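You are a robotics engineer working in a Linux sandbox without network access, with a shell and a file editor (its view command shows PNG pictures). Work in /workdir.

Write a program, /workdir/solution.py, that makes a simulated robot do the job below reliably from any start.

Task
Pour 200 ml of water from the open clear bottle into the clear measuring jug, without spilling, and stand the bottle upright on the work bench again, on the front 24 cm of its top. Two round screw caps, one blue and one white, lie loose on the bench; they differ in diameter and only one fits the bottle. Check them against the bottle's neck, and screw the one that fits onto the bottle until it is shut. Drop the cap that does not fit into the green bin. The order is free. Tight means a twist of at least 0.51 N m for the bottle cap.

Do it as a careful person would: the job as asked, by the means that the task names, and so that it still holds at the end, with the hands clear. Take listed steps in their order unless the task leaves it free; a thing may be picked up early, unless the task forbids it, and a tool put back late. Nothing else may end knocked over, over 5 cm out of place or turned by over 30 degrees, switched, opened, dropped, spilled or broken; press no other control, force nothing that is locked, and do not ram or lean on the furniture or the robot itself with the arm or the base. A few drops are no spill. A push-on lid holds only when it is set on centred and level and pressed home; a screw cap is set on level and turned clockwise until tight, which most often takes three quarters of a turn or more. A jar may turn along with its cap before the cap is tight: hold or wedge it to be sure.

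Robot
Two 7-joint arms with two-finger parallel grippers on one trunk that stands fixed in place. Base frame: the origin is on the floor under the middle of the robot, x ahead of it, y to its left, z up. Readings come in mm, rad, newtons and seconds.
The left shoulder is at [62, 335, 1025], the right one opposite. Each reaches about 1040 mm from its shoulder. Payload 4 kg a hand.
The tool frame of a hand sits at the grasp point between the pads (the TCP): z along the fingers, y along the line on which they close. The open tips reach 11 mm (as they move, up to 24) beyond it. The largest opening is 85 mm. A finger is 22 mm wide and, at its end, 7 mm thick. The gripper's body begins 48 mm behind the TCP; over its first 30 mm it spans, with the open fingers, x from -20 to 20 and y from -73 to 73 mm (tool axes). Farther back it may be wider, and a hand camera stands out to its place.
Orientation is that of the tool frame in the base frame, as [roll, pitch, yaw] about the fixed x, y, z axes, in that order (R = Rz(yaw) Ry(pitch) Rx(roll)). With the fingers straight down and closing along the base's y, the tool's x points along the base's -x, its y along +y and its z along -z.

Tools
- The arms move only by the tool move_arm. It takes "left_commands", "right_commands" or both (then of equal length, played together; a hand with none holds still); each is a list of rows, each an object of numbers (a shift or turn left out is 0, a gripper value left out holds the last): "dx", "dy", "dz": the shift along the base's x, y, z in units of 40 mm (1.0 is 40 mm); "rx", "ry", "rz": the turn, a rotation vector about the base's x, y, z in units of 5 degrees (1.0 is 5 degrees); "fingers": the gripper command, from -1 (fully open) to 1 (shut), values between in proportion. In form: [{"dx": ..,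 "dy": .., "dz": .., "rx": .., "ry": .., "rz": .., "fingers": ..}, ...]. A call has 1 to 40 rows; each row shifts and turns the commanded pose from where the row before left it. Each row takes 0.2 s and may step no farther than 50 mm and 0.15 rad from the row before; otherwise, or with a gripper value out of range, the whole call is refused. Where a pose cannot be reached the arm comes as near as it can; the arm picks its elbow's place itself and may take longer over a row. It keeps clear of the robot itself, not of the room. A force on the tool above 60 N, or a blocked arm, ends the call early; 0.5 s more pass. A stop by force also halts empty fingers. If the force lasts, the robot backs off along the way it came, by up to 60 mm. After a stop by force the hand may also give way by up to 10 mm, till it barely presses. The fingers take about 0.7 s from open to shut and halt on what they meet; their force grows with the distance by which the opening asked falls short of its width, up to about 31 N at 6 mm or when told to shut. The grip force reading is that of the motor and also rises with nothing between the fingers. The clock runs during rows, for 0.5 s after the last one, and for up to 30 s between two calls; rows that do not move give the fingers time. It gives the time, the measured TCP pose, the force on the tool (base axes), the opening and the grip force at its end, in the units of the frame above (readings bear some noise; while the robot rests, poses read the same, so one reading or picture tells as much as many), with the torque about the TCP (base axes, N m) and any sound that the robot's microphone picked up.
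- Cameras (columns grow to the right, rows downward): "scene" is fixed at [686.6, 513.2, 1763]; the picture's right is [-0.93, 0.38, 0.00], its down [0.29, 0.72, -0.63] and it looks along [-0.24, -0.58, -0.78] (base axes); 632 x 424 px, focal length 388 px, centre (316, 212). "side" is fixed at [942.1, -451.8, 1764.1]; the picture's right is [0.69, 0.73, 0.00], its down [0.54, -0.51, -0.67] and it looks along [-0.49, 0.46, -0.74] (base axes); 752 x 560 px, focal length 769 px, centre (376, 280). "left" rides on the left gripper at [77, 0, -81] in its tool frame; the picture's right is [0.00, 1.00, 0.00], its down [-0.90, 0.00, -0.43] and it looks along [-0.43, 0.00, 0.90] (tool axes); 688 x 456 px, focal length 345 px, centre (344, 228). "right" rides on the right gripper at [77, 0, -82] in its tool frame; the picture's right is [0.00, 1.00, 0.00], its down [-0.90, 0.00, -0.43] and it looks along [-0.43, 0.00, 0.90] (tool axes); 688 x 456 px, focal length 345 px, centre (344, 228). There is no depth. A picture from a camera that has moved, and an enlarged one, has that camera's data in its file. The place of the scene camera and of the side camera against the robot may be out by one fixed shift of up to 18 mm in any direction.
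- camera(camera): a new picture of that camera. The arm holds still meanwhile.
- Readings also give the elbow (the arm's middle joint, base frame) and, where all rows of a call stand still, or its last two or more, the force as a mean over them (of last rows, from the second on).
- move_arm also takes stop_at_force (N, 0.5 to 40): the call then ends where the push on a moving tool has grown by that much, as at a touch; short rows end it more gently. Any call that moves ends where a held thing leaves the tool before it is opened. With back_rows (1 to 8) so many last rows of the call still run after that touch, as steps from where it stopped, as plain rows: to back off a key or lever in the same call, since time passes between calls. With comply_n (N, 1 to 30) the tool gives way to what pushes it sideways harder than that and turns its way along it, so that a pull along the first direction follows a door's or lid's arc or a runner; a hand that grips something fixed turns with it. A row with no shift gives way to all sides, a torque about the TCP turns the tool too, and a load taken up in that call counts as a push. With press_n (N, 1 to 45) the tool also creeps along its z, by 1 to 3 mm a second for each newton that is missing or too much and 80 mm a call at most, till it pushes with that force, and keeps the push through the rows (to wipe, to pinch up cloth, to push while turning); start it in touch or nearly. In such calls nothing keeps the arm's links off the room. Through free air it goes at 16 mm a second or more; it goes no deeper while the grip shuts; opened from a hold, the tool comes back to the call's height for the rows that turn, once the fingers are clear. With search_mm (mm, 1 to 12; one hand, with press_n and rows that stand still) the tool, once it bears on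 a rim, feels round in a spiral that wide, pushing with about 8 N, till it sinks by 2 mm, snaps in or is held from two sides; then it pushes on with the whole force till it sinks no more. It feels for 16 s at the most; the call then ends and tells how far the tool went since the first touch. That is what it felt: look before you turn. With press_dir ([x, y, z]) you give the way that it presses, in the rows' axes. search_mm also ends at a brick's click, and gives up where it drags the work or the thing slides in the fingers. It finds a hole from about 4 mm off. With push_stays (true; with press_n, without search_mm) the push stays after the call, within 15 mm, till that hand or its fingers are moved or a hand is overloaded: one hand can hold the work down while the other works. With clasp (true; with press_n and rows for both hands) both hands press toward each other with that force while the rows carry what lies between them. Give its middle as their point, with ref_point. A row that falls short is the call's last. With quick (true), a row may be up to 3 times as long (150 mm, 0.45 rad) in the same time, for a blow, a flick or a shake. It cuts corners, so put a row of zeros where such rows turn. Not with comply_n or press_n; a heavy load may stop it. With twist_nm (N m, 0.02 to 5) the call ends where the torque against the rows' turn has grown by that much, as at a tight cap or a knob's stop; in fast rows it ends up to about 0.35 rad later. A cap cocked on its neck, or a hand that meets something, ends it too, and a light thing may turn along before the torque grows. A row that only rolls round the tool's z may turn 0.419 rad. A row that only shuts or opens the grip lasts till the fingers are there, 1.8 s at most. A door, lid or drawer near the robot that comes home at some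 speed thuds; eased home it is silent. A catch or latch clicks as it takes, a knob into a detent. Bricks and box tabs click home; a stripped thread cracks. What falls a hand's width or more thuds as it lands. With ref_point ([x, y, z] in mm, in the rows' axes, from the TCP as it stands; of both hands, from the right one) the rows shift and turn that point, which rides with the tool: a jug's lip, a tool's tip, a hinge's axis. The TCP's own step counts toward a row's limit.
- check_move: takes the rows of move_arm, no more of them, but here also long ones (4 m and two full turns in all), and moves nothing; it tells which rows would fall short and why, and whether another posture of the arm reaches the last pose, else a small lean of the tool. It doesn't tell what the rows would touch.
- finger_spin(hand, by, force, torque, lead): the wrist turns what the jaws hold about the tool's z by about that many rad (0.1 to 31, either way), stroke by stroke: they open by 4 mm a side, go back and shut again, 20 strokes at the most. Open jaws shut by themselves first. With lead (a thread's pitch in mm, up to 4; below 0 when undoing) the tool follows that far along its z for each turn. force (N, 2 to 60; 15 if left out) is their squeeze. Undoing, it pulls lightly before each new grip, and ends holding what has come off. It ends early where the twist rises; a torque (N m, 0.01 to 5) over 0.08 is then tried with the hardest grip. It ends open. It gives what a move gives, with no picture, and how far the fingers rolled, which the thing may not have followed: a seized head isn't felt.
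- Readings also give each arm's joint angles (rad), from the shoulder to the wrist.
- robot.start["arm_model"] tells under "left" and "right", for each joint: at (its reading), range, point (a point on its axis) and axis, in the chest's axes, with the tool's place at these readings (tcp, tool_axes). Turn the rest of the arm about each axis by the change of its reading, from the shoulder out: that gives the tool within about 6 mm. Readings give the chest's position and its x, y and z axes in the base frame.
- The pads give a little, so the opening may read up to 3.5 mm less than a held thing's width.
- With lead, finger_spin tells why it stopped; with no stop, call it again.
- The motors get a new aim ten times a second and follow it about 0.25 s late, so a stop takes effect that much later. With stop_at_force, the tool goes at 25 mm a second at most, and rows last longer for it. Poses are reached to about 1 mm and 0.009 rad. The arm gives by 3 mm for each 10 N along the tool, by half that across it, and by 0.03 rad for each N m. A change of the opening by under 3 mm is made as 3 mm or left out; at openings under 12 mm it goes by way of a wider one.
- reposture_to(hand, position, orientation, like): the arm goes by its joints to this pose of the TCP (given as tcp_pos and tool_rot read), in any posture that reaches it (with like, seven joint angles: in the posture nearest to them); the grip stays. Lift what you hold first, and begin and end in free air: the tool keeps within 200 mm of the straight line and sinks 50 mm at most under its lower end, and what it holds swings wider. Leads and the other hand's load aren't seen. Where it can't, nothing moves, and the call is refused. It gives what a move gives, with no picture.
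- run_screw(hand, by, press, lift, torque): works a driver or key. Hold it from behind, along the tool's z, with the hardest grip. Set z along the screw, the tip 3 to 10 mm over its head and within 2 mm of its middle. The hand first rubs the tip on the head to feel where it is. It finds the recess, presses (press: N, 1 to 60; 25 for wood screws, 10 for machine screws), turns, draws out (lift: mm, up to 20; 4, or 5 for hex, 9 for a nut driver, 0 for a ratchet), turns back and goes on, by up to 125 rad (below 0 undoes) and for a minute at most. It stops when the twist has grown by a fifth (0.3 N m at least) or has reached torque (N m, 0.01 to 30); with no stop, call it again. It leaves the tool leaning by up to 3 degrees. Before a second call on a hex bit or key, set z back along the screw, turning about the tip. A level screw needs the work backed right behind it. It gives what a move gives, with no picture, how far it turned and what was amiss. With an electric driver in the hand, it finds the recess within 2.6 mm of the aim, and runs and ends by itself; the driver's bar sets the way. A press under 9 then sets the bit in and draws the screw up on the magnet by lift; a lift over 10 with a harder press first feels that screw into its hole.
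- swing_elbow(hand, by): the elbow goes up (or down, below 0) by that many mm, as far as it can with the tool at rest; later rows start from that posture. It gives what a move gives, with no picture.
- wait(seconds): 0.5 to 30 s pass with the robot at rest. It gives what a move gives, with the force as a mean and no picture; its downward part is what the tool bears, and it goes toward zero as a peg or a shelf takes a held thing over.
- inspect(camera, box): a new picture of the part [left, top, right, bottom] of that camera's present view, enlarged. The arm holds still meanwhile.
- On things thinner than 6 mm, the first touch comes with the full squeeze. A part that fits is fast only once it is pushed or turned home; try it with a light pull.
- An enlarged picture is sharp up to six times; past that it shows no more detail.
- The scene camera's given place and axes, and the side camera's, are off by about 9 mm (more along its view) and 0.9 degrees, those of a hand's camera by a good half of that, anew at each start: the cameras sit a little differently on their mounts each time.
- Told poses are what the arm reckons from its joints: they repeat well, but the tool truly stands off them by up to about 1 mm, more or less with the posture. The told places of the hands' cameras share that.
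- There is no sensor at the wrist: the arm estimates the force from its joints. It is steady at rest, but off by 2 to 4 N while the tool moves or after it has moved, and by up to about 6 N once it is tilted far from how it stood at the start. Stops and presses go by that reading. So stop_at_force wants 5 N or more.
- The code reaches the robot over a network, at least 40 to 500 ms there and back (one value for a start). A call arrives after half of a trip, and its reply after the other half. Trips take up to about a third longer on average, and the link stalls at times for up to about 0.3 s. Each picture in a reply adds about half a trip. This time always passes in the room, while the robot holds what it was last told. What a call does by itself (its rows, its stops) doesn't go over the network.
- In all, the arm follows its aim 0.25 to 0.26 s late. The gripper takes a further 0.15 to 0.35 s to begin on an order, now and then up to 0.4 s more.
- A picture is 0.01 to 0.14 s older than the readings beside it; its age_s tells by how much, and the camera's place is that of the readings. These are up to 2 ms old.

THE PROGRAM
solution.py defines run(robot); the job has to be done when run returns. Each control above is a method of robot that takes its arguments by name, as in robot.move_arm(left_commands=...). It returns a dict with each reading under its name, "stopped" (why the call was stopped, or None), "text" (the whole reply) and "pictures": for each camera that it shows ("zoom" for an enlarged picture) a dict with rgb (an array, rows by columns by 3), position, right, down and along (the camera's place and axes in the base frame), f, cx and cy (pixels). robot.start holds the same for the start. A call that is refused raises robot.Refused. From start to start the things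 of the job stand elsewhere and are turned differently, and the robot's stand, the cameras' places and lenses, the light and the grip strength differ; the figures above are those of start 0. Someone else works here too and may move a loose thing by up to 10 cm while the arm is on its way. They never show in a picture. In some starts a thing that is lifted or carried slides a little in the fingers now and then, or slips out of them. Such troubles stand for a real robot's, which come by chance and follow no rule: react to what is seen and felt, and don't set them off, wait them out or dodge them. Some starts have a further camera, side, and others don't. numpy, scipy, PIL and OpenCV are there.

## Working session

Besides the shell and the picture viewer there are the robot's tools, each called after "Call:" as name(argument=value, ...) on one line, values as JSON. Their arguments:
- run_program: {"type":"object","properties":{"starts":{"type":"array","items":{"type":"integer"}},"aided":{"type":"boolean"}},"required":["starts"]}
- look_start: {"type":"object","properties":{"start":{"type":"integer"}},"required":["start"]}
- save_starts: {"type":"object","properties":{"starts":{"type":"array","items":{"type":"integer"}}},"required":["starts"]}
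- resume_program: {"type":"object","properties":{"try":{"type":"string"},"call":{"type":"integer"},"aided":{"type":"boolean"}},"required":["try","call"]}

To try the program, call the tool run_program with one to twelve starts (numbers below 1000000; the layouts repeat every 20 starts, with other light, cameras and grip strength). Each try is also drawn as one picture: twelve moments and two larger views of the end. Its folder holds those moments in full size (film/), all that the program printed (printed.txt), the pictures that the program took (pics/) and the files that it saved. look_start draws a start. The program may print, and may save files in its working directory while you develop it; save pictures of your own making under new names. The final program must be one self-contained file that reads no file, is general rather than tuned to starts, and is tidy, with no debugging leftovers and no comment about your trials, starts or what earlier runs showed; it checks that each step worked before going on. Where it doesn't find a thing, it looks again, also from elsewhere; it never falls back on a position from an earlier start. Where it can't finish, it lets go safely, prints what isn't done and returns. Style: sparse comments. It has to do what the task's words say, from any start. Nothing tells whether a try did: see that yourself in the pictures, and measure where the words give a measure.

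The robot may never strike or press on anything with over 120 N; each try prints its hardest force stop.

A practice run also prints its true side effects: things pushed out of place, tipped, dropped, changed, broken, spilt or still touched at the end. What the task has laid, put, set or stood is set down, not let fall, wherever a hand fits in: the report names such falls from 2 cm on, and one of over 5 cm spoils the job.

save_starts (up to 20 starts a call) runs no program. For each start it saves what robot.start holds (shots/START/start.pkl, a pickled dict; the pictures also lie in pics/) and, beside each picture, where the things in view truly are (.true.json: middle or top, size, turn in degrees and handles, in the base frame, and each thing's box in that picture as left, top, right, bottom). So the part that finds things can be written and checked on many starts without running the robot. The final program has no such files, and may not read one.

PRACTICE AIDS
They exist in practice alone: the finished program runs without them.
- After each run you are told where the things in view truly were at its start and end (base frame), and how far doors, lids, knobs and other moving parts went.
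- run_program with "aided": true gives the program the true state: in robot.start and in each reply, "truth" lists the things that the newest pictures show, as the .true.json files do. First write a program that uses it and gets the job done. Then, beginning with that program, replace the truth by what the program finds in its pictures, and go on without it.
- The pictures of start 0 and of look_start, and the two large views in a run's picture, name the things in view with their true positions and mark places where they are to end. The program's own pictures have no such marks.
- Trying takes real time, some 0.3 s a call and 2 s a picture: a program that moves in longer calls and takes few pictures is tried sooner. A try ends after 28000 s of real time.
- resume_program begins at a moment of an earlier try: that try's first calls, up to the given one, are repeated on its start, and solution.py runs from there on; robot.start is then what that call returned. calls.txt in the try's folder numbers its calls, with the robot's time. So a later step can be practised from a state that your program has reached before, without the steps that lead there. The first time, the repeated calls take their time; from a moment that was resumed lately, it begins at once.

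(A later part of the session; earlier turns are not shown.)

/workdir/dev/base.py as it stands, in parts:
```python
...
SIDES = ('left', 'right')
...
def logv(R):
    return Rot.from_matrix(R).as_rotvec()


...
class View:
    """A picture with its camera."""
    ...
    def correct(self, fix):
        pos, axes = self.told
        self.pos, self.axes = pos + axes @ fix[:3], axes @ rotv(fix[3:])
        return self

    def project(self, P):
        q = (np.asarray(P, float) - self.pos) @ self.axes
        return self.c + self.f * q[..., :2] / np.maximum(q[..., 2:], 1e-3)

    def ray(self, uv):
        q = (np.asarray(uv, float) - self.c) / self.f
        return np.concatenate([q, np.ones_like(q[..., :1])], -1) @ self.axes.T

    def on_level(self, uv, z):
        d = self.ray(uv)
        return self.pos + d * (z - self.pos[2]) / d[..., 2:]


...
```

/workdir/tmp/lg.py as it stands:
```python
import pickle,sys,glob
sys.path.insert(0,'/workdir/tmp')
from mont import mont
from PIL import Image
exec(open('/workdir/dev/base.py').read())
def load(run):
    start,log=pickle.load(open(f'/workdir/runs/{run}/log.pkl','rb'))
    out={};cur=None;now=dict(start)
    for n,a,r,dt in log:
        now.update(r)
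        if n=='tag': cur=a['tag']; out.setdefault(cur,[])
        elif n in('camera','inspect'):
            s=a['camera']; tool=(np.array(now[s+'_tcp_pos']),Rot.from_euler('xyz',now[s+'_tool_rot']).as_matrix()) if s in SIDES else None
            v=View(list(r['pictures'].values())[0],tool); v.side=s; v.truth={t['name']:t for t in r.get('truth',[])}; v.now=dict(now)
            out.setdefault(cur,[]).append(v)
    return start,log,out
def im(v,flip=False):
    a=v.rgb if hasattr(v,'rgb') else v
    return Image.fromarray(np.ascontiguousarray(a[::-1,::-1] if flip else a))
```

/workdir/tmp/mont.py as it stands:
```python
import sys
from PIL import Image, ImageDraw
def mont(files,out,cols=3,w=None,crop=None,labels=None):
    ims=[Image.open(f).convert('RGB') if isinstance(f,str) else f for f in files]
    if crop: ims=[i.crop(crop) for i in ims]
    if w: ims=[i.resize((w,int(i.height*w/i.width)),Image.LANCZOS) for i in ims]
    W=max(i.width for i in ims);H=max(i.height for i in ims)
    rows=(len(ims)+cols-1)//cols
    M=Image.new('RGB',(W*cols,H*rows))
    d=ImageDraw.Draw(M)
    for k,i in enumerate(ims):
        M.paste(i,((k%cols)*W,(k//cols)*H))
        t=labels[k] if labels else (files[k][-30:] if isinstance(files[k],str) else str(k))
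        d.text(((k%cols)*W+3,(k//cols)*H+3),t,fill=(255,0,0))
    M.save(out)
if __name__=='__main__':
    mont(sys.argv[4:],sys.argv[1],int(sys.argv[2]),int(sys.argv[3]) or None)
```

View /workdir/tmp/m1.png

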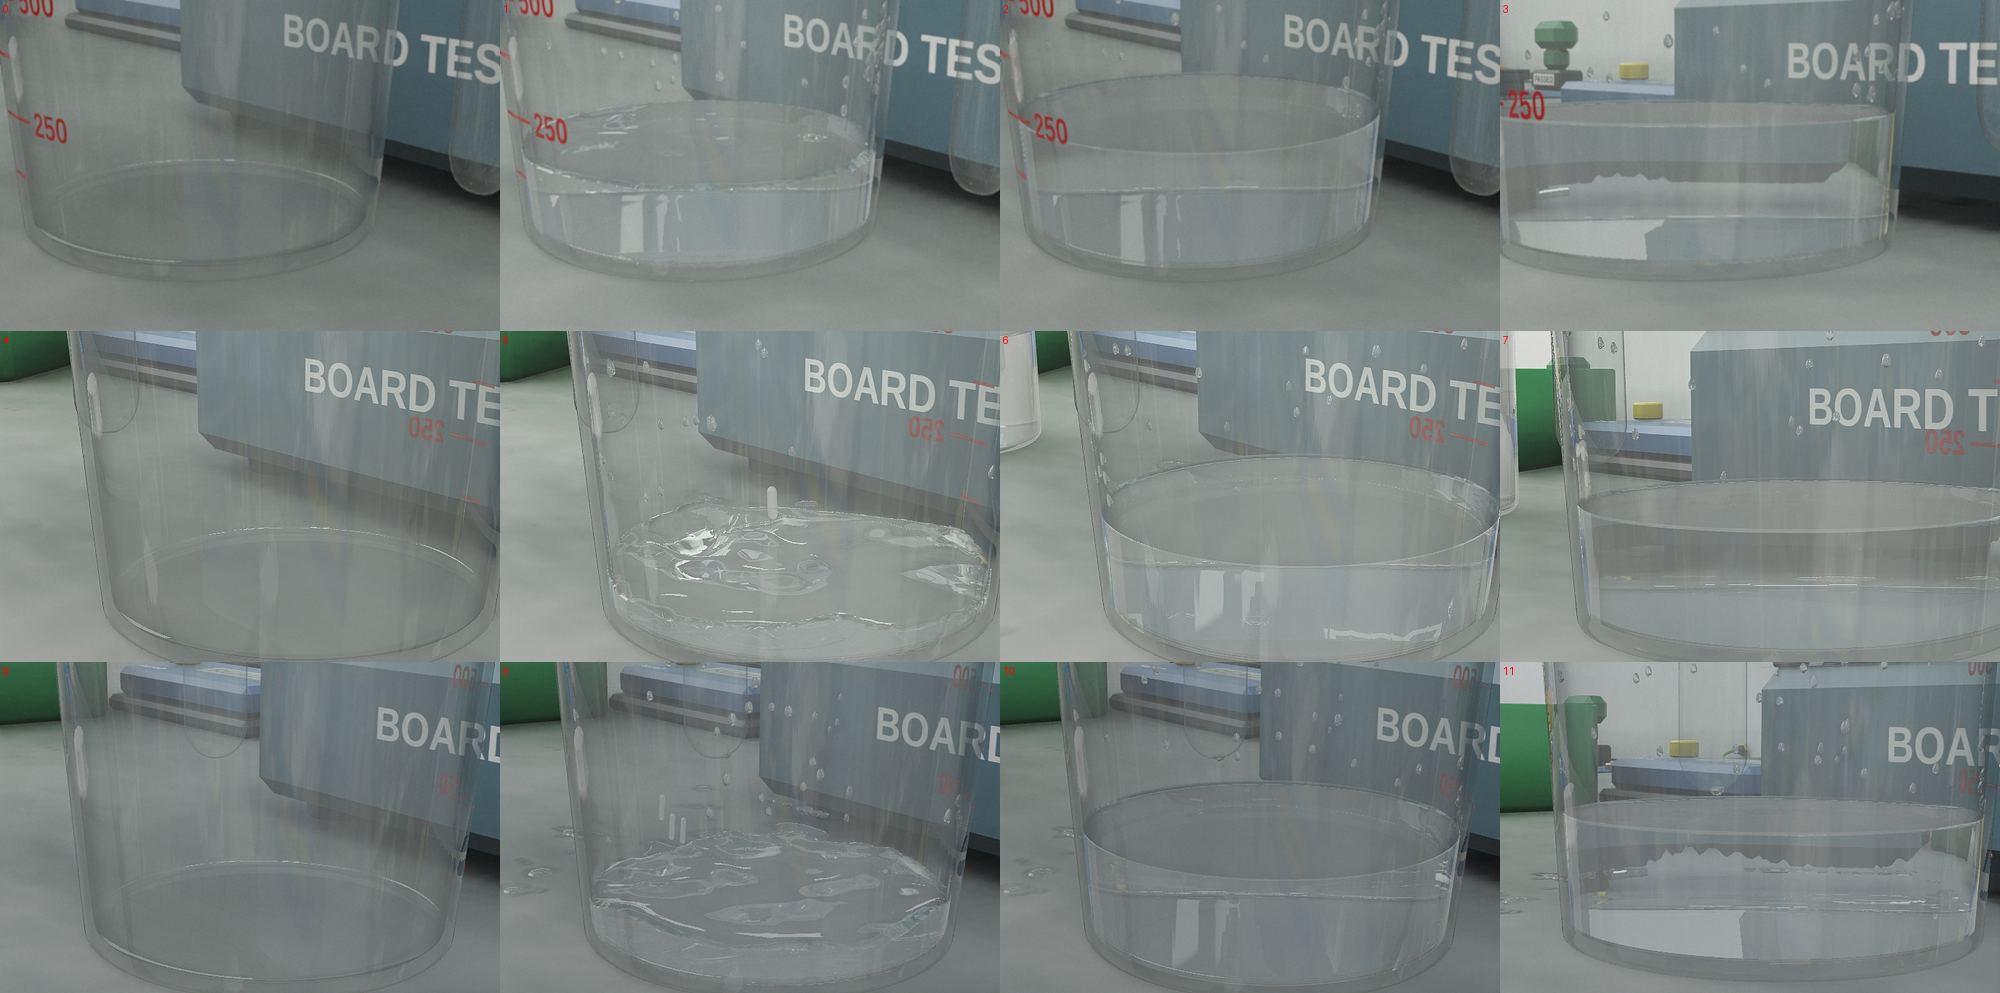

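```bash
cd /workdir; cat > dev/calib.py <<'E'
def features(view):
    if not hasattr(view, 'keys'):
        grey = cv2.cvtColor(view.rgb, cv2.COLOR_RGB2GRAY)
        sift = cv2.SIFT_create(1200, contrastThreshold=0.02, enable_precise_upscale=True)
        keys, view.marks = sift.detectAndCompute(grey, None)
        view.keys = np.array([k.pt for k in keys])
    return view.keys, view.marks


def cross_rays(a, ua, b, ub):
    """Where the rays of two views pass nearest, and by how many pixels they miss."""
    ra, rb = a.ray(ua), b.ray(ub)
    n = np.cross(ra, rb)
    nn = np.maximum((n * n).sum(-1), 1e-9)
    base = b.pos - a.pos
    ta, tb = (np.cross(base, rb) * n).sum(-1) / nn, (np.cross(base, ra) * n).sum(-1) / nn
    miss = n @ base / np.sqrt(nn) / np.hypot(ta / a.f, tb / b.f)
    return (a.pos + ra * ta[..., None] + b.pos + rb * tb[..., None]) / 2, miss


def calibrate(views):
    """Shift and turn of a hand camera on its mount, from features that its views share."""
    pairs = []
    for i, a in enumerate(views):
        for b in views[:i]:
            if np.linalg.norm(a.pos - b.pos) < 60:
                continue
            (ka, da), (kb, db) = features(a), features(b)
            good = [m for m, n in cv2.BFMatcher().knnMatch(da, db, k=2) if m.distance < 0.8 * n.distance]
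            if not good:
                continue
            ua, ub = ka[[m.queryIdx for m in good]], kb[[m.trainIdx for m in good]]
            P, miss = cross_rays(a, ua, b, ub)
            depth = (P - a.pos) @ a.axes[:, 2]
            ok = (np.abs(miss) < 25) & (depth > 170) & (depth < 800) & (np.linalg.norm(ua - ub, axis=1) > 8)
            if ok.sum() >= 4:
                pairs.append((a, ua[ok], b, ub[ok]))
    spread = np.array([4.0, 4.0, 4.0, 0.007, 0.007, 0.007])

    def misses(x):
        for v in views:
            v.correct(x * spread)
        return [cross_rays(*p)[1] for p in pairs]

    x = np.zeros(6)
    weights = [np.ones(len(p[1])) for p in pairs]
    for scale in (8, 4, 2, 1, 0.7, 0.7):
        weights = [1 / (1 + (m / scale) ** 2) for m in misses(x)]
        # the arm's own error is common to all matches of a pair
        weights = [w / np.sqrt(scale ** 2 + 0.02 * w.sum()) for w in weights]
        x = least_squares(lambda x: np.concatenate([x] + [w * m for w, m in zip(weights, misses(x))]), x).x
    fit = np.abs(np.concatenate(misses(x) + [np.zeros(0)]))
    return x * spread, int((fit < 1.5).sum()), np.median(fit[fit<3])
E
cat > tmp/t1.py <<'E'
exec(open('tmp/lg.py').read()); exec(open('dev/calib.py').read())
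def cap_err(v,c):
    # blue cap top centre by colour centroid, corrected by the model's silhouette centroid
    a=np.linspace(0,2*np.pi,60); P=np.concatenate([np.column_stack([c[0]+21*np.cos(a),c[1]+21*np.sin(a),a*0+z]) for z in (880,896)])
    uv=v.project(P); h=cv2.convexHull(uv.astype('float32')); M=cv2.moments(h); m=np.array([M['m10'],M['m01']])/M['m00']
    if not(30<m[0]<660 and 30<m[1]<430): return None
    f=v.rgb.astype(float); b=(f[...,2]-f[...,0])/(f[...,2]+f[...,0]+1)>0.2
    n,l,st,ce=cv2.connectedComponentsWithStats(b.astype('uint8'))
    k=np.argmin(np.linalg.norm(ce-m,axis=1))
    if not 0.85<st[k,4]/M['m00']<1.25 or np.linalg.norm(ce[k]-m)>20: return None
    return (v.on_level(ce[k],888)-v.on_level(m,888))[:2]
for r in sorted(glob.glob('runs/005*')):
    s,l,o=load(r[5:]); c=[t for t in s['truth'] if t['name']=='bottle cap'][0]['centre']
    for sd in SIDES:
        vs=[View(s['pictures'][sd])]+[v for v in o['survey'] if v.side==sd]
        e0=[cap_err(v,c) for v in vs]
        t=time.time(); fix,n,med=calibrate(vs); t=time.time()-t
        e1=[cap_err(v,c) for v in vs]
        print(r[9:],sd,fix[:3],np.degrees(fix[3:]),n,round(med,2),round(t,1),'|',np.round([np.linalg.norm(e) for e in e0 if e is not None],1),'->',[e.round(1).tolist() for e in e1 if e is not None])
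E
python3 tmp/t1.py
```

```text
start0 left [ 3.43 -3.34 -2.44] [0.19 0.82 0.27] 161 0.79 0.6 | [12.2 13.1 13.4  9.1  9.6] -> [[-6.0, -1.9], [-4.5, -2.5], [2.7, -5.2], [5.6, -1.2], [0.8, 3.7]]
start0 right [-3.04 -0.03  2.31] [ 0.65 -0.04  0.19] 259 0.29 0.5 | [6.4 3.4] -> [[-0.5, -1.9], [-0.4, -3.9]]
start1 left [-0.06  3.63  2.36] [-0.06  0.1   0.23] 236 0.26 0.6 | [4.3 4.7 6.4 3.9 4. ] -> [[0.6, -1.6], [0.2, -1.6], [0.0, -1.3], [-0.6, -1.0], [-0.3, -0.6]]
start1 right [ 1.11 -0.62 -3.4 ] [ 0.18 -0.15 -0.4 ] 140 0.27 0.5 | [3.6 5. ] -> [[-2.5, -2.5], [-1.5, -3.8]]
start2 left [-1.68 -0.06 -1.95] [-0.1  -0.15  0.05] 89 0.34 0.4 | [1.4 1.3 2.5 6.1 5.4] -> [[0.6, -1.6], [0.7, -1.7], [3.1, -2.4], [3.8, -1.1], [2.4, 1.2]]
start2 right [-2.23  3.81  3.78] [ 0.2   0.23 -0.05] 128 0.37 0.5 | [1.1 1.6] -> [[1.0, -1.2], [1.1, -1.6]]
start4 left [-5.31 -4.15 -0.21] [-0.16 -0.54 -0.41] 178 0.69 0.5 | [10.9  8.4 12.1] -> [[-0.2, -0.1], [0.9, -0.2], [3.3, 0.6]]
start4 right [-4.27  0.   -2.28] [-0.32 -0.05 -0.26] 89 0.34 0.4 | [3.9 3.2] -> [[-2.2, -4.1], [-0.3, -6.7]]
start5 left [-4.71  3.69  3.02] [ 0.32 -0.13  0.22] 253 0.28 0.5 | [5.1 5.3 5.2] -> [[1.4, -0.8], [0.8, -0.6], [0.0, -0.1]]
start5 right [2.27 5.57 5.3 ] [0.16 0.37 0.35] 76 0.34 0.4 | [7.2] -> [[0.3, 2.2]]
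start8 left [-3.38 -2.01 -2.15] [0.18 0.1  0.21] 202 0.35 0.5 | [2.8 3.7 3.4 2.8 3.6] -> [[-2.2, -0.4], [-0.8, -0.5], [2.2, -1.0], [2.8, -0.6], [1.6, 2.4]]
start8 right [ 3.16 -2.54 -4.88] [-0.18 -0.04 -0.25] 153 0.31 0.4 | [10.4 10.9] -> [[-4.4, -5.1], [-2.5, -6.5]]
```

```bash
cd /workdir; cat > tmp/t2.py <<'E'
exec(open('tmp/t1.py').read().split('for r in sorted')[0])
def getpairs(views):
    pairs=[]
    for i,a in enumerate(views):
        for b in views[:i]:
            (ka, da), (kb, db) = features(a), features(b)
            good = [m for m, n in cv2.BFMatcher().knnMatch(da, db, k=2) if m.distance < 0.8 * n.distance]
            ua, ub = ka[[m.queryIdx for m in good]], kb[[m.trainIdx for m in good]]
            P, miss = cross_rays(a, ua, b, ub)
            depth = (P - a.pos) @ a.axes[:, 2]
            ok = (np.abs(miss) < 25) & (depth > 170) & (depth < 800) & (np.linalg.norm(ua - ub, axis=1) > 8)
            if ok.sum() >= 4: pairs.append((a, ua[ok], b, ub[ok]))
    return pairs
for r in sorted(glob.glob('runs/005*')):
    s,l,o=load(r[5:]); c=[t for t in s['truth'] if t['name']=='bottle cap'][0]['centre']
    for sd in SIDES:
        vs=[View(s['pictures'][sd])]+[v for v in o['survey'] if v.side==sd]
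        pairs=getpairs(vs)
        res=[]
        for extra in ([0,0,0,0],[.02,0,0,0],[0,.05,0,0],[.02,.05,3,3]):
            spread=np.r_[4,4,4,.007,.007,.007,extra]
            def und(v,u,y):
                q=(u-v.c-y[8:10])/v.f/(1+y[6]); q=q*(1+y[7]*(q*q).sum(1,keepdims=True)); return v.c+q*v.f
            def misses(x):
                y=x*spread
                for v in vs: v.correct(y[:6])
                return np.concatenate([cross_rays(a,und(a,ua,y),b,und(b,ub,y))[1] for a,ua,b,ub in pairs])
            x=np.zeros(10)
            for sc in (8,4,2,1,.5,.5):
                w=1/(1+(misses(x)/sc)**2)/sc
                x=least_squares(lambda x:np.r_[x,w*misses(x)],x).x
            m=np.abs(misses(x)); res.append(f'{np.median(m[m<3]):.2f} {np.round((x*spread)[6:][np.array(extra)>0],3).tolist()}')
        print(r[9:],sd,round(vs[0].f),[len(p[1]) for p in pairs],res)
E
python3 tmp/t2.py
```

```text
start0 left 345 [69, 48, 63, 14, 16, 29, 26, 28, 13, 26] ['0.75 []', '0.69 [-0.009]', '0.73 [-0.002]', '0.84 [-0.006, -0.005, -2.79, 1.601]']
start0 right 345 [113, 34, 46, 22, 13, 33, 29, 18, 40, 39] ['0.25 []', '0.23 [0.007]', '0.24 [0.001]', '0.20 [0.015, 0.003, 0.334, 2.192]']
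start1 left 345 [98, 84, 79, 7, 4, 6, 24, 24, 17, 9] ['0.25 []', '0.26 [0.004]', '0.26 [-0.004]', '0.28 [0.003, -0.003, 0.57, 0.197]']
start1 right 345 [52, 33, 50, 15, 7, 25, 7, 21, 22, 11] ['0.26 []', '0.27 [-0.007]', '0.25 [0.0]', '0.26 [-0.007, -0.001, -0.967, -0.423]']
start2 left 345 [44, 13, 28, 7, 9, 14, 12, 18, 11, 11] ['0.32 []', '0.35 [-0.006]', '0.31 [0.004]', '0.36 [-0.004, 0.002, -0.005, 0.397]']
start2 right 345 [45, 15, 32, 10, 7, 18, 10, 19, 13, 19] ['0.35 []', '0.30 [0.012]', '0.31 [-0.01]', '0.28 [0.009, -0.008, 0.657, -0.886]']
start4 left 345 [86, 47, 52, 41, 25, 38, 28, 24, 26, 31] ['0.75 []', '0.75 [0.001]', '0.75 [-0.002]', '0.72 [-0.001, -0.002, -0.437, -0.617]']
start4 right 345 [45, 9, 23, 4, 6, 10, 6, 7, 15, 19] ['0.32 []', '0.28 [-0.008]', '0.32 [-0.005]', '0.29 [-0.011, -0.004, 0.978, -1.658]']
start5 left 345 [95, 51, 77, 9, 13, 21, 22, 36, 23, 26] ['0.27 []', '0.29 [0.005]', '0.27 [-0.002]', '0.28 [0.008, -0.003, 0.984, 1.558]']
start5 right 345 [34, 9, 19, 4, 7, 11, 18, 10] ['0.32 []', '0.36 [0.013]', '0.24 [-0.006]', '0.38 [0.013, -0.002, 0.522, 0.699]']
start8 left 345 [97, 40, 60, 17, 16, 32, 12, 20, 22, 10] ['0.32 []', '0.32 [-0.006]', '0.33 [0.005]', '0.34 [0.0, 0.005, -0.889, 0.429]']
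start8 right 345 [41, 20, 37, 15, 17, 31, 11, 13, 16, 23] ['0.29 []', '0.28 [-0.007]', '0.27 [0.002]', '0.28 [-0.008, -0.001, -0.784, -0.537]']
```

```bash
cd /workdir; cat > dev/calib.py <<'E'
def features(view):
    if not hasattr(view, 'keys'):
        grey = cv2.cvtColor(view.rgb, cv2.COLOR_RGB2GRAY)
        sift = cv2.SIFT_create(1500, contrastThreshold=0.015, enable_precise_upscale=True)
        keys, view.marks = sift.detectAndCompute(grey, None)
        view.keys = np.array([k.pt for k in keys])
        view.sizes = np.array([k.size for k in keys])
    return view.keys, view.marks


def cross_rays(a, ua, b, ub):
    """Where the rays of two views pass nearest, and by how many pixels they miss."""
    ra, rb = a.ray(ua), b.ray(ub)
    n = np.cross(ra, rb)
    nn = np.maximum((n * n).sum(-1), 1e-9)
    base = b.pos - a.pos
    ta, tb = (np.cross(base, rb) * n).sum(-1) / nn, (np.cross(base, ra) * n).sum(-1) / nn
    miss = n @ base / np.sqrt(nn) / np.hypot(ta / a.f, tb / b.f)
    return (a.pos + ra * ta[..., None] + b.pos + rb * tb[..., None]) / 2, miss


def shared_features(views):
    """Pixels [feature, view, 2] of the features seen more than once; NaN where one is not seen."""
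    root = {}

    def find(k):
        while root.setdefault(k, k) != k:
            k = root[k]
        return k

    for i, a in enumerate(views):
        for j, b in enumerate(views[:i]):
            (ka, da), (kb, db) = features(a), features(b)
            for m, n in cv2.BFMatcher().knnMatch(da, db, k=2):
                ua, ub = ka[m.queryIdx], kb[m.trainIdx]
                if m.distance < 0.8 * n.distance and np.linalg.norm(ua - ub) > 8 and a.sizes[m.queryIdx] < 12:
                    P, miss = cross_rays(a, ua, b, ub)
                    if abs(miss) < 25 and 150 < (P - a.pos) @ a.axes[:, 2] < 800:
                        root[find((i, *ua))] = find((j, *ub))
    tracks = {}
    for k in root:
        tracks.setdefault(find(k), []).append(k)
    tracks = [t for t in tracks.values() if len({k[0] for k in t}) == len(t)]
    uv = np.full((len(tracks), len(views), 2), np.nan)
    for n, track in enumerate(tracks):
        for i, u, v in track:
            uv[n, i] = u, v
    return uv


def calibrate(views, dbg=False):
    """Shift and turn of a hand camera on its mount, from features that its views share."""
    uv = shared_features(views)
    seen = np.isfinite(uv[..., 0])
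    uv = np.nan_to_num(uv)
    spread = np.array([[4.0] * 3 + [0.007] * 3] + [PV] * len(views))

    def errors(x, weight):
        fix = x.reshape(-1, 6) * spread
        for v, own in zip(views, fix[1:]):
            v.correct(fix[0] + own)
        rays = np.stack([v.ray(uv[:, i]) for i, v in enumerate(views)], 1)
        rays /= np.linalg.norm(rays, axis=-1, keepdims=True)
        A = (np.eye(3) - rays[..., None] * rays[..., None, :]) * weight[..., None, None] ** 2
        pos = np.array([v.pos for v in views])
        P = np.linalg.solve(A.sum(1) + 1e-9 * np.eye(3), (A @ pos[..., None]).sum(1))[..., 0]
        return np.clip(np.stack([v.project(P) for v in views], 1) - uv, -99, 99) * seen[..., None]

    x, weight = np.zeros(spread.size), seen * 1.0
    for scale in (10, 5, 2.5, 1.2, 0.6, 0.6):
        worst = np.linalg.norm(errors(x, weight), axis=-1)
        weight = seen / (1 + (worst / scale) ** 2) / scale
        x = least_squares(lambda x: np.r_[x, (errors(x, weight) * weight[..., None])[seen].ravel()], x, max_nfev=4).x
    worst = np.linalg.norm(errors(x, weight), axis=-1).max(1)
    fix = x.reshape(-1, 6) * spread
    if dbg: print(np.c_[fix[1:, :3], np.degrees(fix[1:, 3:])])
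    for v in views: v.correct(fix[0])
    return fix[0], int((worst < 1).sum()), np.median(worst)
PV=[0.5]*3+[0.0015]*3
E
python3 tmp/t1.py; python3 - <<'E'
exec(open('tmp/lg.py').read()); exec(open('dev/calib.py').read())
s,l,o=load('005_start0')
calibrate([View(s['pictures']['left'])]+[v for v in o['survey'] if v.side=='left'],True)
for v in o['survey']:
    p,R=v.tool; print(v.side,v.now['time_s'],R.T@(v.pos-p),np.degrees(logv(R.T@v.axes)))
print([r['pictures'][a['camera']]['age_s'] for n,a,r,dt in l if n=='camera'][:8])
E
```

```text
start0 left [-0.11 -2.65 -0.21] [0.44 1.01 0.28] 38 5.94 1.0 | [12.2 13.1 13.4  9.1  9.6] -> [[-7.6, -3.6], [-5.7, -4.5], [5.2, -6.2], [8.0, 0.6], [-0.4, 5.5]]
start0 right [-3.08  0.08  1.05] [ 0.6  -0.02  0.14] 116 0.39 0.9 | [6.4 3.4] -> [[-0.2, -0.8], [-0.7, -2.8]]
start1 left [0.02 2.76 1.84] [-0.17  0.12  0.18] 98 0.65 1.0 | [4.3 4.7 6.4 3.9 4. ] -> [[0.8, -1.4], [0.1, -1.4], [-0.1, -1.7], [-0.6, -1.3], [-0.1, -0.6]]
start1 right [ 0.11 -1.89 -2.42] [ 0.1  -0.02 -0.29] 55 1.36 0.9 | [3.6 5. ] -> [[-2.6, -2.7], [-1.6, -4.1]]
start2 left [-1.74  0.28 -1.12] [-0.04 -0.12  0.01] 39 0.52 0.7 | [1.4 1.3 2.5 6.1 5.4] -> [[0.4, -1.4], [0.8, -1.7], [3.3, -2.3], [4.1, -1.3], [2.7, 1.1]]
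start2 right [-2.07  2.65  1.45] [0.05 0.22 0.  ] 51 0.85 0.8 | [1.1 1.6] -> [[1.3, 0.2], [0.8, 0.3]]
start4 left [-4.98 -2.87 -0.26] [ 0.07 -0.67 -0.59] 65 2.15 1.2 | [10.9  8.4 12.1] -> [[-1.0, -0.8], [0.2, -0.8], [2.9, 1.0]]
start4 right [-4.13  0.13 -2.78] [-0.36 -0.01 -0.  ] 41 0.38 0.7 | [3.9 3.2] -> [[-0.2, -2.8], [1.6, -4.5]]
start5 left [-4.93  3.18  2.83] [ 0.26 -0.09  0.13] 95 0.57 0.7 | [5.1 5.3 5.2] -> [[1.4, -0.7], [0.5, -0.7], [-0.1, -0.1]]
start5 right [2.4  4.63 5.27] [0.11 0.34 0.24] 28 0.52 0.6 | [7.2] -> [[-1.0, 1.6]]
start8 left [-3.1  -1.71 -2.09] [0.21 0.09 0.16] 76 1.58 0.9 | [2.8 3.7 3.4 2.8 3.6] -> [[-2.1, -0.3], [-0.7, -0.5], [2.2, -1.0], [2.8, -0.8], [1.7, 2.2]]
start8 right [ 3.21 -2.64 -3.56] [-0.13 -0.04 -0.24] 57 0.66 0.6 | [10.4 10.9] -> [[-5.1, -6.0], [-2.6, -7.4]]
[[-0.01  0.01 -0.09 -0.01  0.02 -0.03]
 [ 0.14 -0.06  0.04 -0.01  0.04 -0.  ]
 [-0.08 -0.03 -0.11  0.04 -0.    0.04]
 [-0.05 -0.01  0.05  0.   -0.01  0.  ]
 [ 0.    0.05  0.11 -0.   -0.    0.01]]
left 1.5 [ 80.07  -0.29 -79.49] [-20.52 -18.97  88.4 ]
right 1.5 [ 77.42   0.41 -80.48] [-20.02 -20.11  88.34]
left 5.0 [ 79.36   0.58 -80.61] [-20.29 -18.8   88.47]
right 5.0 [ 77.41  -0.44 -80.66] [-20.1  -19.9   88.24]
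left 8.6 [ 78.54   0.15 -80.24] [-20.51 -18.81  88.55]
right 8.6 [ 76.45  -0.58 -80.68] [-20.05 -19.87  88.26]
left 11.8 [ 78.75  -0.03 -80.18] [-20.5  -18.87  88.58]
right 11.8 [ 77.02   0.5  -80.39] [-20.11 -19.82  88.44]
[0.047, 0.044, 0.04, 0.037, 0.016, 0.027, 0.033, 0.03]
```

```bash
cd /workdir; python3 - <<'E'
exec(open('tmp/lg.py').read()); exec(open('dev/calib.py').read())
for r in ('005_start0','005_start4'):
  s,l,o=load(r)
  for sd in SIDES:
    v=View(s['pictures'][sd]); p=np.array(s[sd+'_tcp_pos']);R=Rot.from_euler('xyz',s[sd+'_tool_rot']).as_matrix()
    print(r,sd,'start',R.T@(v.pos-p),np.degrees(logv(R.T@v.axes)))
  for k in o:
    for v in o[k]:
        if v.side=='left':
            p,R=v.tool; print(k,v.side,v.now['time_s'],R.T@(v.pos-p),np.degrees(logv(R.T@v.axes)),v.f)
s,l,o=load('005_start0')
vs=[View(s['pictures']['left'])]+[v for v in o['survey'] if v.side=='left']
ims=[]
a=np.linspace(0,2*np.pi,60)
for v in vs:
    I=v.rgb.copy()
    for c,rr,z in (((480,120),21,896),((480,-80),24,896),((589,-1),21,1060.5),((795,72),9,919)):
        uv=v.project(np.column_stack([c[0]+rr*np.cos(a),c[1]+rr*np.sin(a),a*0+z]))
        cv2.polylines(I,[(uv*16).astype('int32')],True,(255,0,0),1,cv2.LINE_AA,4)
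    ims.append(im(I))
mont(ims,'tmp/m1.png',3,600)
E
```

```text
005_start0 left start [ 77.46  -0.19 -80.55] [-20.   -20.1   88.36]
005_start0 right start [ 77.1   0.1 -80.8] [-20.   -20.07  88.38]
survey left 1.5 [ 77.59  -0.18 -80.45] [-20.04 -20.14  88.3 ] 344.8
survey left 5.0 [ 76.88   0.69 -81.55] [-19.81 -19.97  88.37] 344.8
survey left 8.6 [ 76.05   0.25 -81.18] [-20.02 -19.98  88.45] 344.8
survey left 11.8 [ 76.27   0.08 -81.13] [-20.01 -20.04  88.49] 344.8
bottle_l left 28.8 [ 76.5    0.39 -81.66] [-20.01 -19.89  88.42] 344.8
bottle_l left 28.8 [ 76.7    0.3  -81.65] [-20.03 -19.9   88.44] 505.6
bottle_near left 30.6 [ 76.54   1.05 -81.77] [-19.86 -19.9   88.4 ] 344.8
held left 34.0 [ 76.16   0.71 -81.29] [-19.93 -19.96  88.38] 344.8
pouring left 117.2 [ 77.14   0.56 -82.12] [-19.99 -19.95  88.33] 344.8
bottle_l_after left 133.5 [ 75.75   0.23 -81.31] [-20.   -19.82  88.41] 344.8
bottle_l_after left 133.5 [ 75.78   0.33 -81.13] [-20.04 -19.78  88.43] 505.6
005_start4 left start [ 77.22  -0.22 -80.88] [-19.9 -20.1  88.4]
005_start4 right start [ 76.84   0.27 -80.85] [-19.91 -19.99  88.4 ]
survey left 1.6 [ 77.38  -0.27 -80.9 ] [-19.94 -20.06  88.4 ] 344.8
survey left 5.1 [ 77.28   0.81 -80.68] [-19.86 -20.04  88.45] 344.8
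survey left 8.7 [ 76.36   1.01 -80.63] [-20.08 -19.96  88.45] 344.8
survey left 12.0 [ 75.87  -0.15 -81.14] [-19.98 -20.01  88.46] 344.8
bottle_l left 27.6 [ 76.13   0.46 -80.65] [-20.07 -20.08  88.26] 344.8
bottle_l left 27.6 [ 76.55   0.42 -80.58] [-20.12 -20.11  88.25] 504.0
bottle_near left 29.5 [ 76.89   0.91 -81.14] [-19.92 -19.97  88.36] 344.8
held left 33.1 [ 76.28   0.77 -81.17] [-19.91 -19.94  88.32] 344.8
pouring left 123.1 [ 77.35   0.72 -81.59] [-20.03 -19.98  88.33] 344.8
bottle_l_after left 139.3 [ 76.19   0.34 -80.74] [-20.04 -19.88  88.35] 344.8
bottle_l_after left 139.3 [ 76.03   0.34 -80.49] [-20.07 -19.84  88.36] 508.9
```

View /workdir/tmp/m1.png

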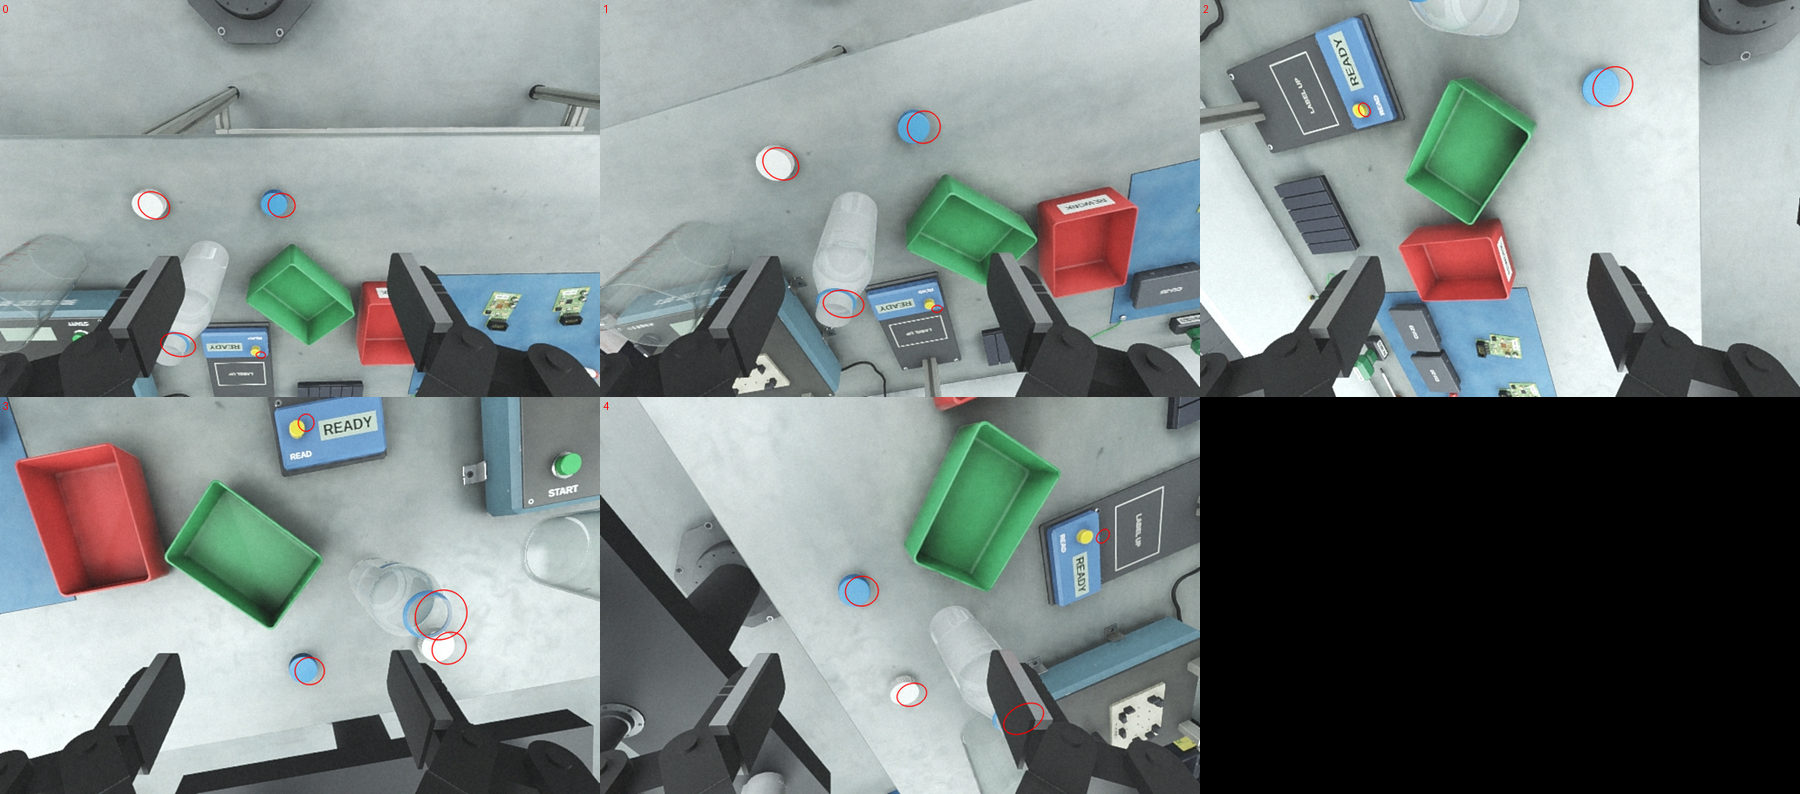

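```bash
cd /workdir; python3 - <<'E'
s=open('dev/calib.py').read()
a=s.index("    x, weight = np.zeros(spread.size)"); b=s.index("    worst = np.linalg.norm(errors(x, weight), axis=-1).max(1)")
s=s[:a]+'''    x, weight = np.zeros(spread.size), seen * 1.0
    for scale in (12, 8, 5, 3, 2, 1.4, 1, 0.7, 0.5, 0.5, 0.5):
        weight = seen / np.sqrt(1 + (np.linalg.norm(errors(x, weight), axis=-1) / scale) ** 2)
        e = errors(x, weight)
        weight = seen / (1 + (np.linalg.norm(e, axis=-1) / scale) ** 2) / min(scale, 0.5)
        r = [(errors(x + d, weight) * weight[..., None])[seen].ravel() for d in np.eye(x.size + 1, x.size, -1) * 1e-3]
        J = (np.array(r[1:]) - r[0]) / 1e-3
        x = x - np.linalg.solve(J @ J.T + np.eye(x.size), J @ r[0] + x)
'''+s[b:]
open('dev/calib.py','w').write(s)
E
python3 tmp/t1.py
```

```text
start0 left [ 3.22 -1.79 -3.05] [0.01 0.99 0.57] 61 2.59 0.8 | [12.2 13.1 13.4  9.1  9.6] -> [[-2.8, -0.8], [-1.3, -1.6], [1.4, -1.9], [2.1, -1.2], [0.6, 0.8]]
start0 right [-3.08  0.31  1.07] [ 0.63 -0.02  0.15] 112 0.44 0.8 | [6.4 3.4] -> [[-0.1, -0.8], [-0.5, -2.8]]
start1 left [0.03 2.88 1.76] [-0.17  0.12  0.18] 96 0.72 0.7 | [4.3 4.7 6.4 3.9 4. ] -> [[0.9, -1.4], [0.2, -1.5], [-0.1, -1.6], [-0.7, -1.3], [-0.1, -0.7]]
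start1 right [-0.23 -2.56 -2.45] [ 0.05  0.03 -0.28] 52 1.57 1.0 | [3.6 5. ] -> [[-2.8, -2.5], [-1.9, -4.0]]
start2 left [-1.48  0.42 -1.12] [-0.02 -0.14  0.01] 37 0.72 0.7 | [1.4 1.3 2.5 6.1 5.4] -> [[0.3, -1.3], [0.8, -1.6], [3.2, -2.3], [4.2, -1.4], [2.8, 1.1]]
start2 right [-2.57  2.78  1.96] [0.06 0.26 0.  ] 49 1.04 0.8 | [1.1 1.6] -> [[1.5, -0.1], [1.0, -0.1]]
start4 left [-5.19 -2.24 -1.25] [ 0.25 -0.75 -0.57] 70 1.8 1.0 | [10.9  8.4 12.1] -> [[-1.9, -1.7], [-0.8, -1.3], [2.6, -2.6], [2.3, 2.1]]
start4 right [-5.58  1.55 -2.19] [-0.34  0.08  0.09] 43 0.34 0.5 | [3.9 3.2] -> [[1.7, -3.1], [3.5, -4.4]]
start5 left [-5.11  3.44  2.95] [ 0.29 -0.07  0.13] 89 0.63 0.7 | [5.1 5.3 5.2] -> [[1.4, -0.7], [0.5, -0.8], [-0.1, -0.1]]
start5 right [2.3  4.88 5.56] [0.14 0.35 0.26] 29 0.51 0.5 | [7.2] -> [[-0.8, 1.4]]
start8 left [-2.81 -2.53 -1.83] [0.12 0.07 0.07] 69 1.9 0.8 | [2.8 3.7 3.4 2.8 3.6] -> [[-2.1, -0.1], [-0.7, -0.4], [2.4, -1.3], [3.0, -1.1], [2.0, 2.3]]
start8 right [ 3.41 -1.89 -4.62] [-0.08 -0.05 -0.28] 54 0.66 0.7 | [10.4 10.9] -> [[-4.8, -5.3], [-2.6, -6.6]]
```

```bash
cd /workdir; python3 - <<'E'
exec(open('tmp/lg.py').read())
s,l,o=load('005_start5')
v=[v for v in o['survey'] if v.side=='left'][2]
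v.correct(np.r_[-5.11,3.44,2.95,np.radians([.29,-.07,.13])])
p,R=v.tool
S=4
I=cv2.resize(v.rgb,None,fx=S,fy=S,interpolation=cv2.INTER_CUBIC)
I=(255*(I/255.)**0.6).astype('uint8')
for sg in (-1,1):
  for x in (-11,11):
    for y in (42.6,49.6):
      for z in (11,-26):
        u=(v.project(p+R@[x,sg*y,z])+.5)*S-.5
        cv2.circle(I,tuple(int(round(a)) for a in u),3,(255,0,0),-1)
mont([im(I[220*S:456*S,60*S:280*S]),im(I[220*S:456*S,410*S:630*S])],'tmp/m1.png',2)
E
```

```text
(no output)
```

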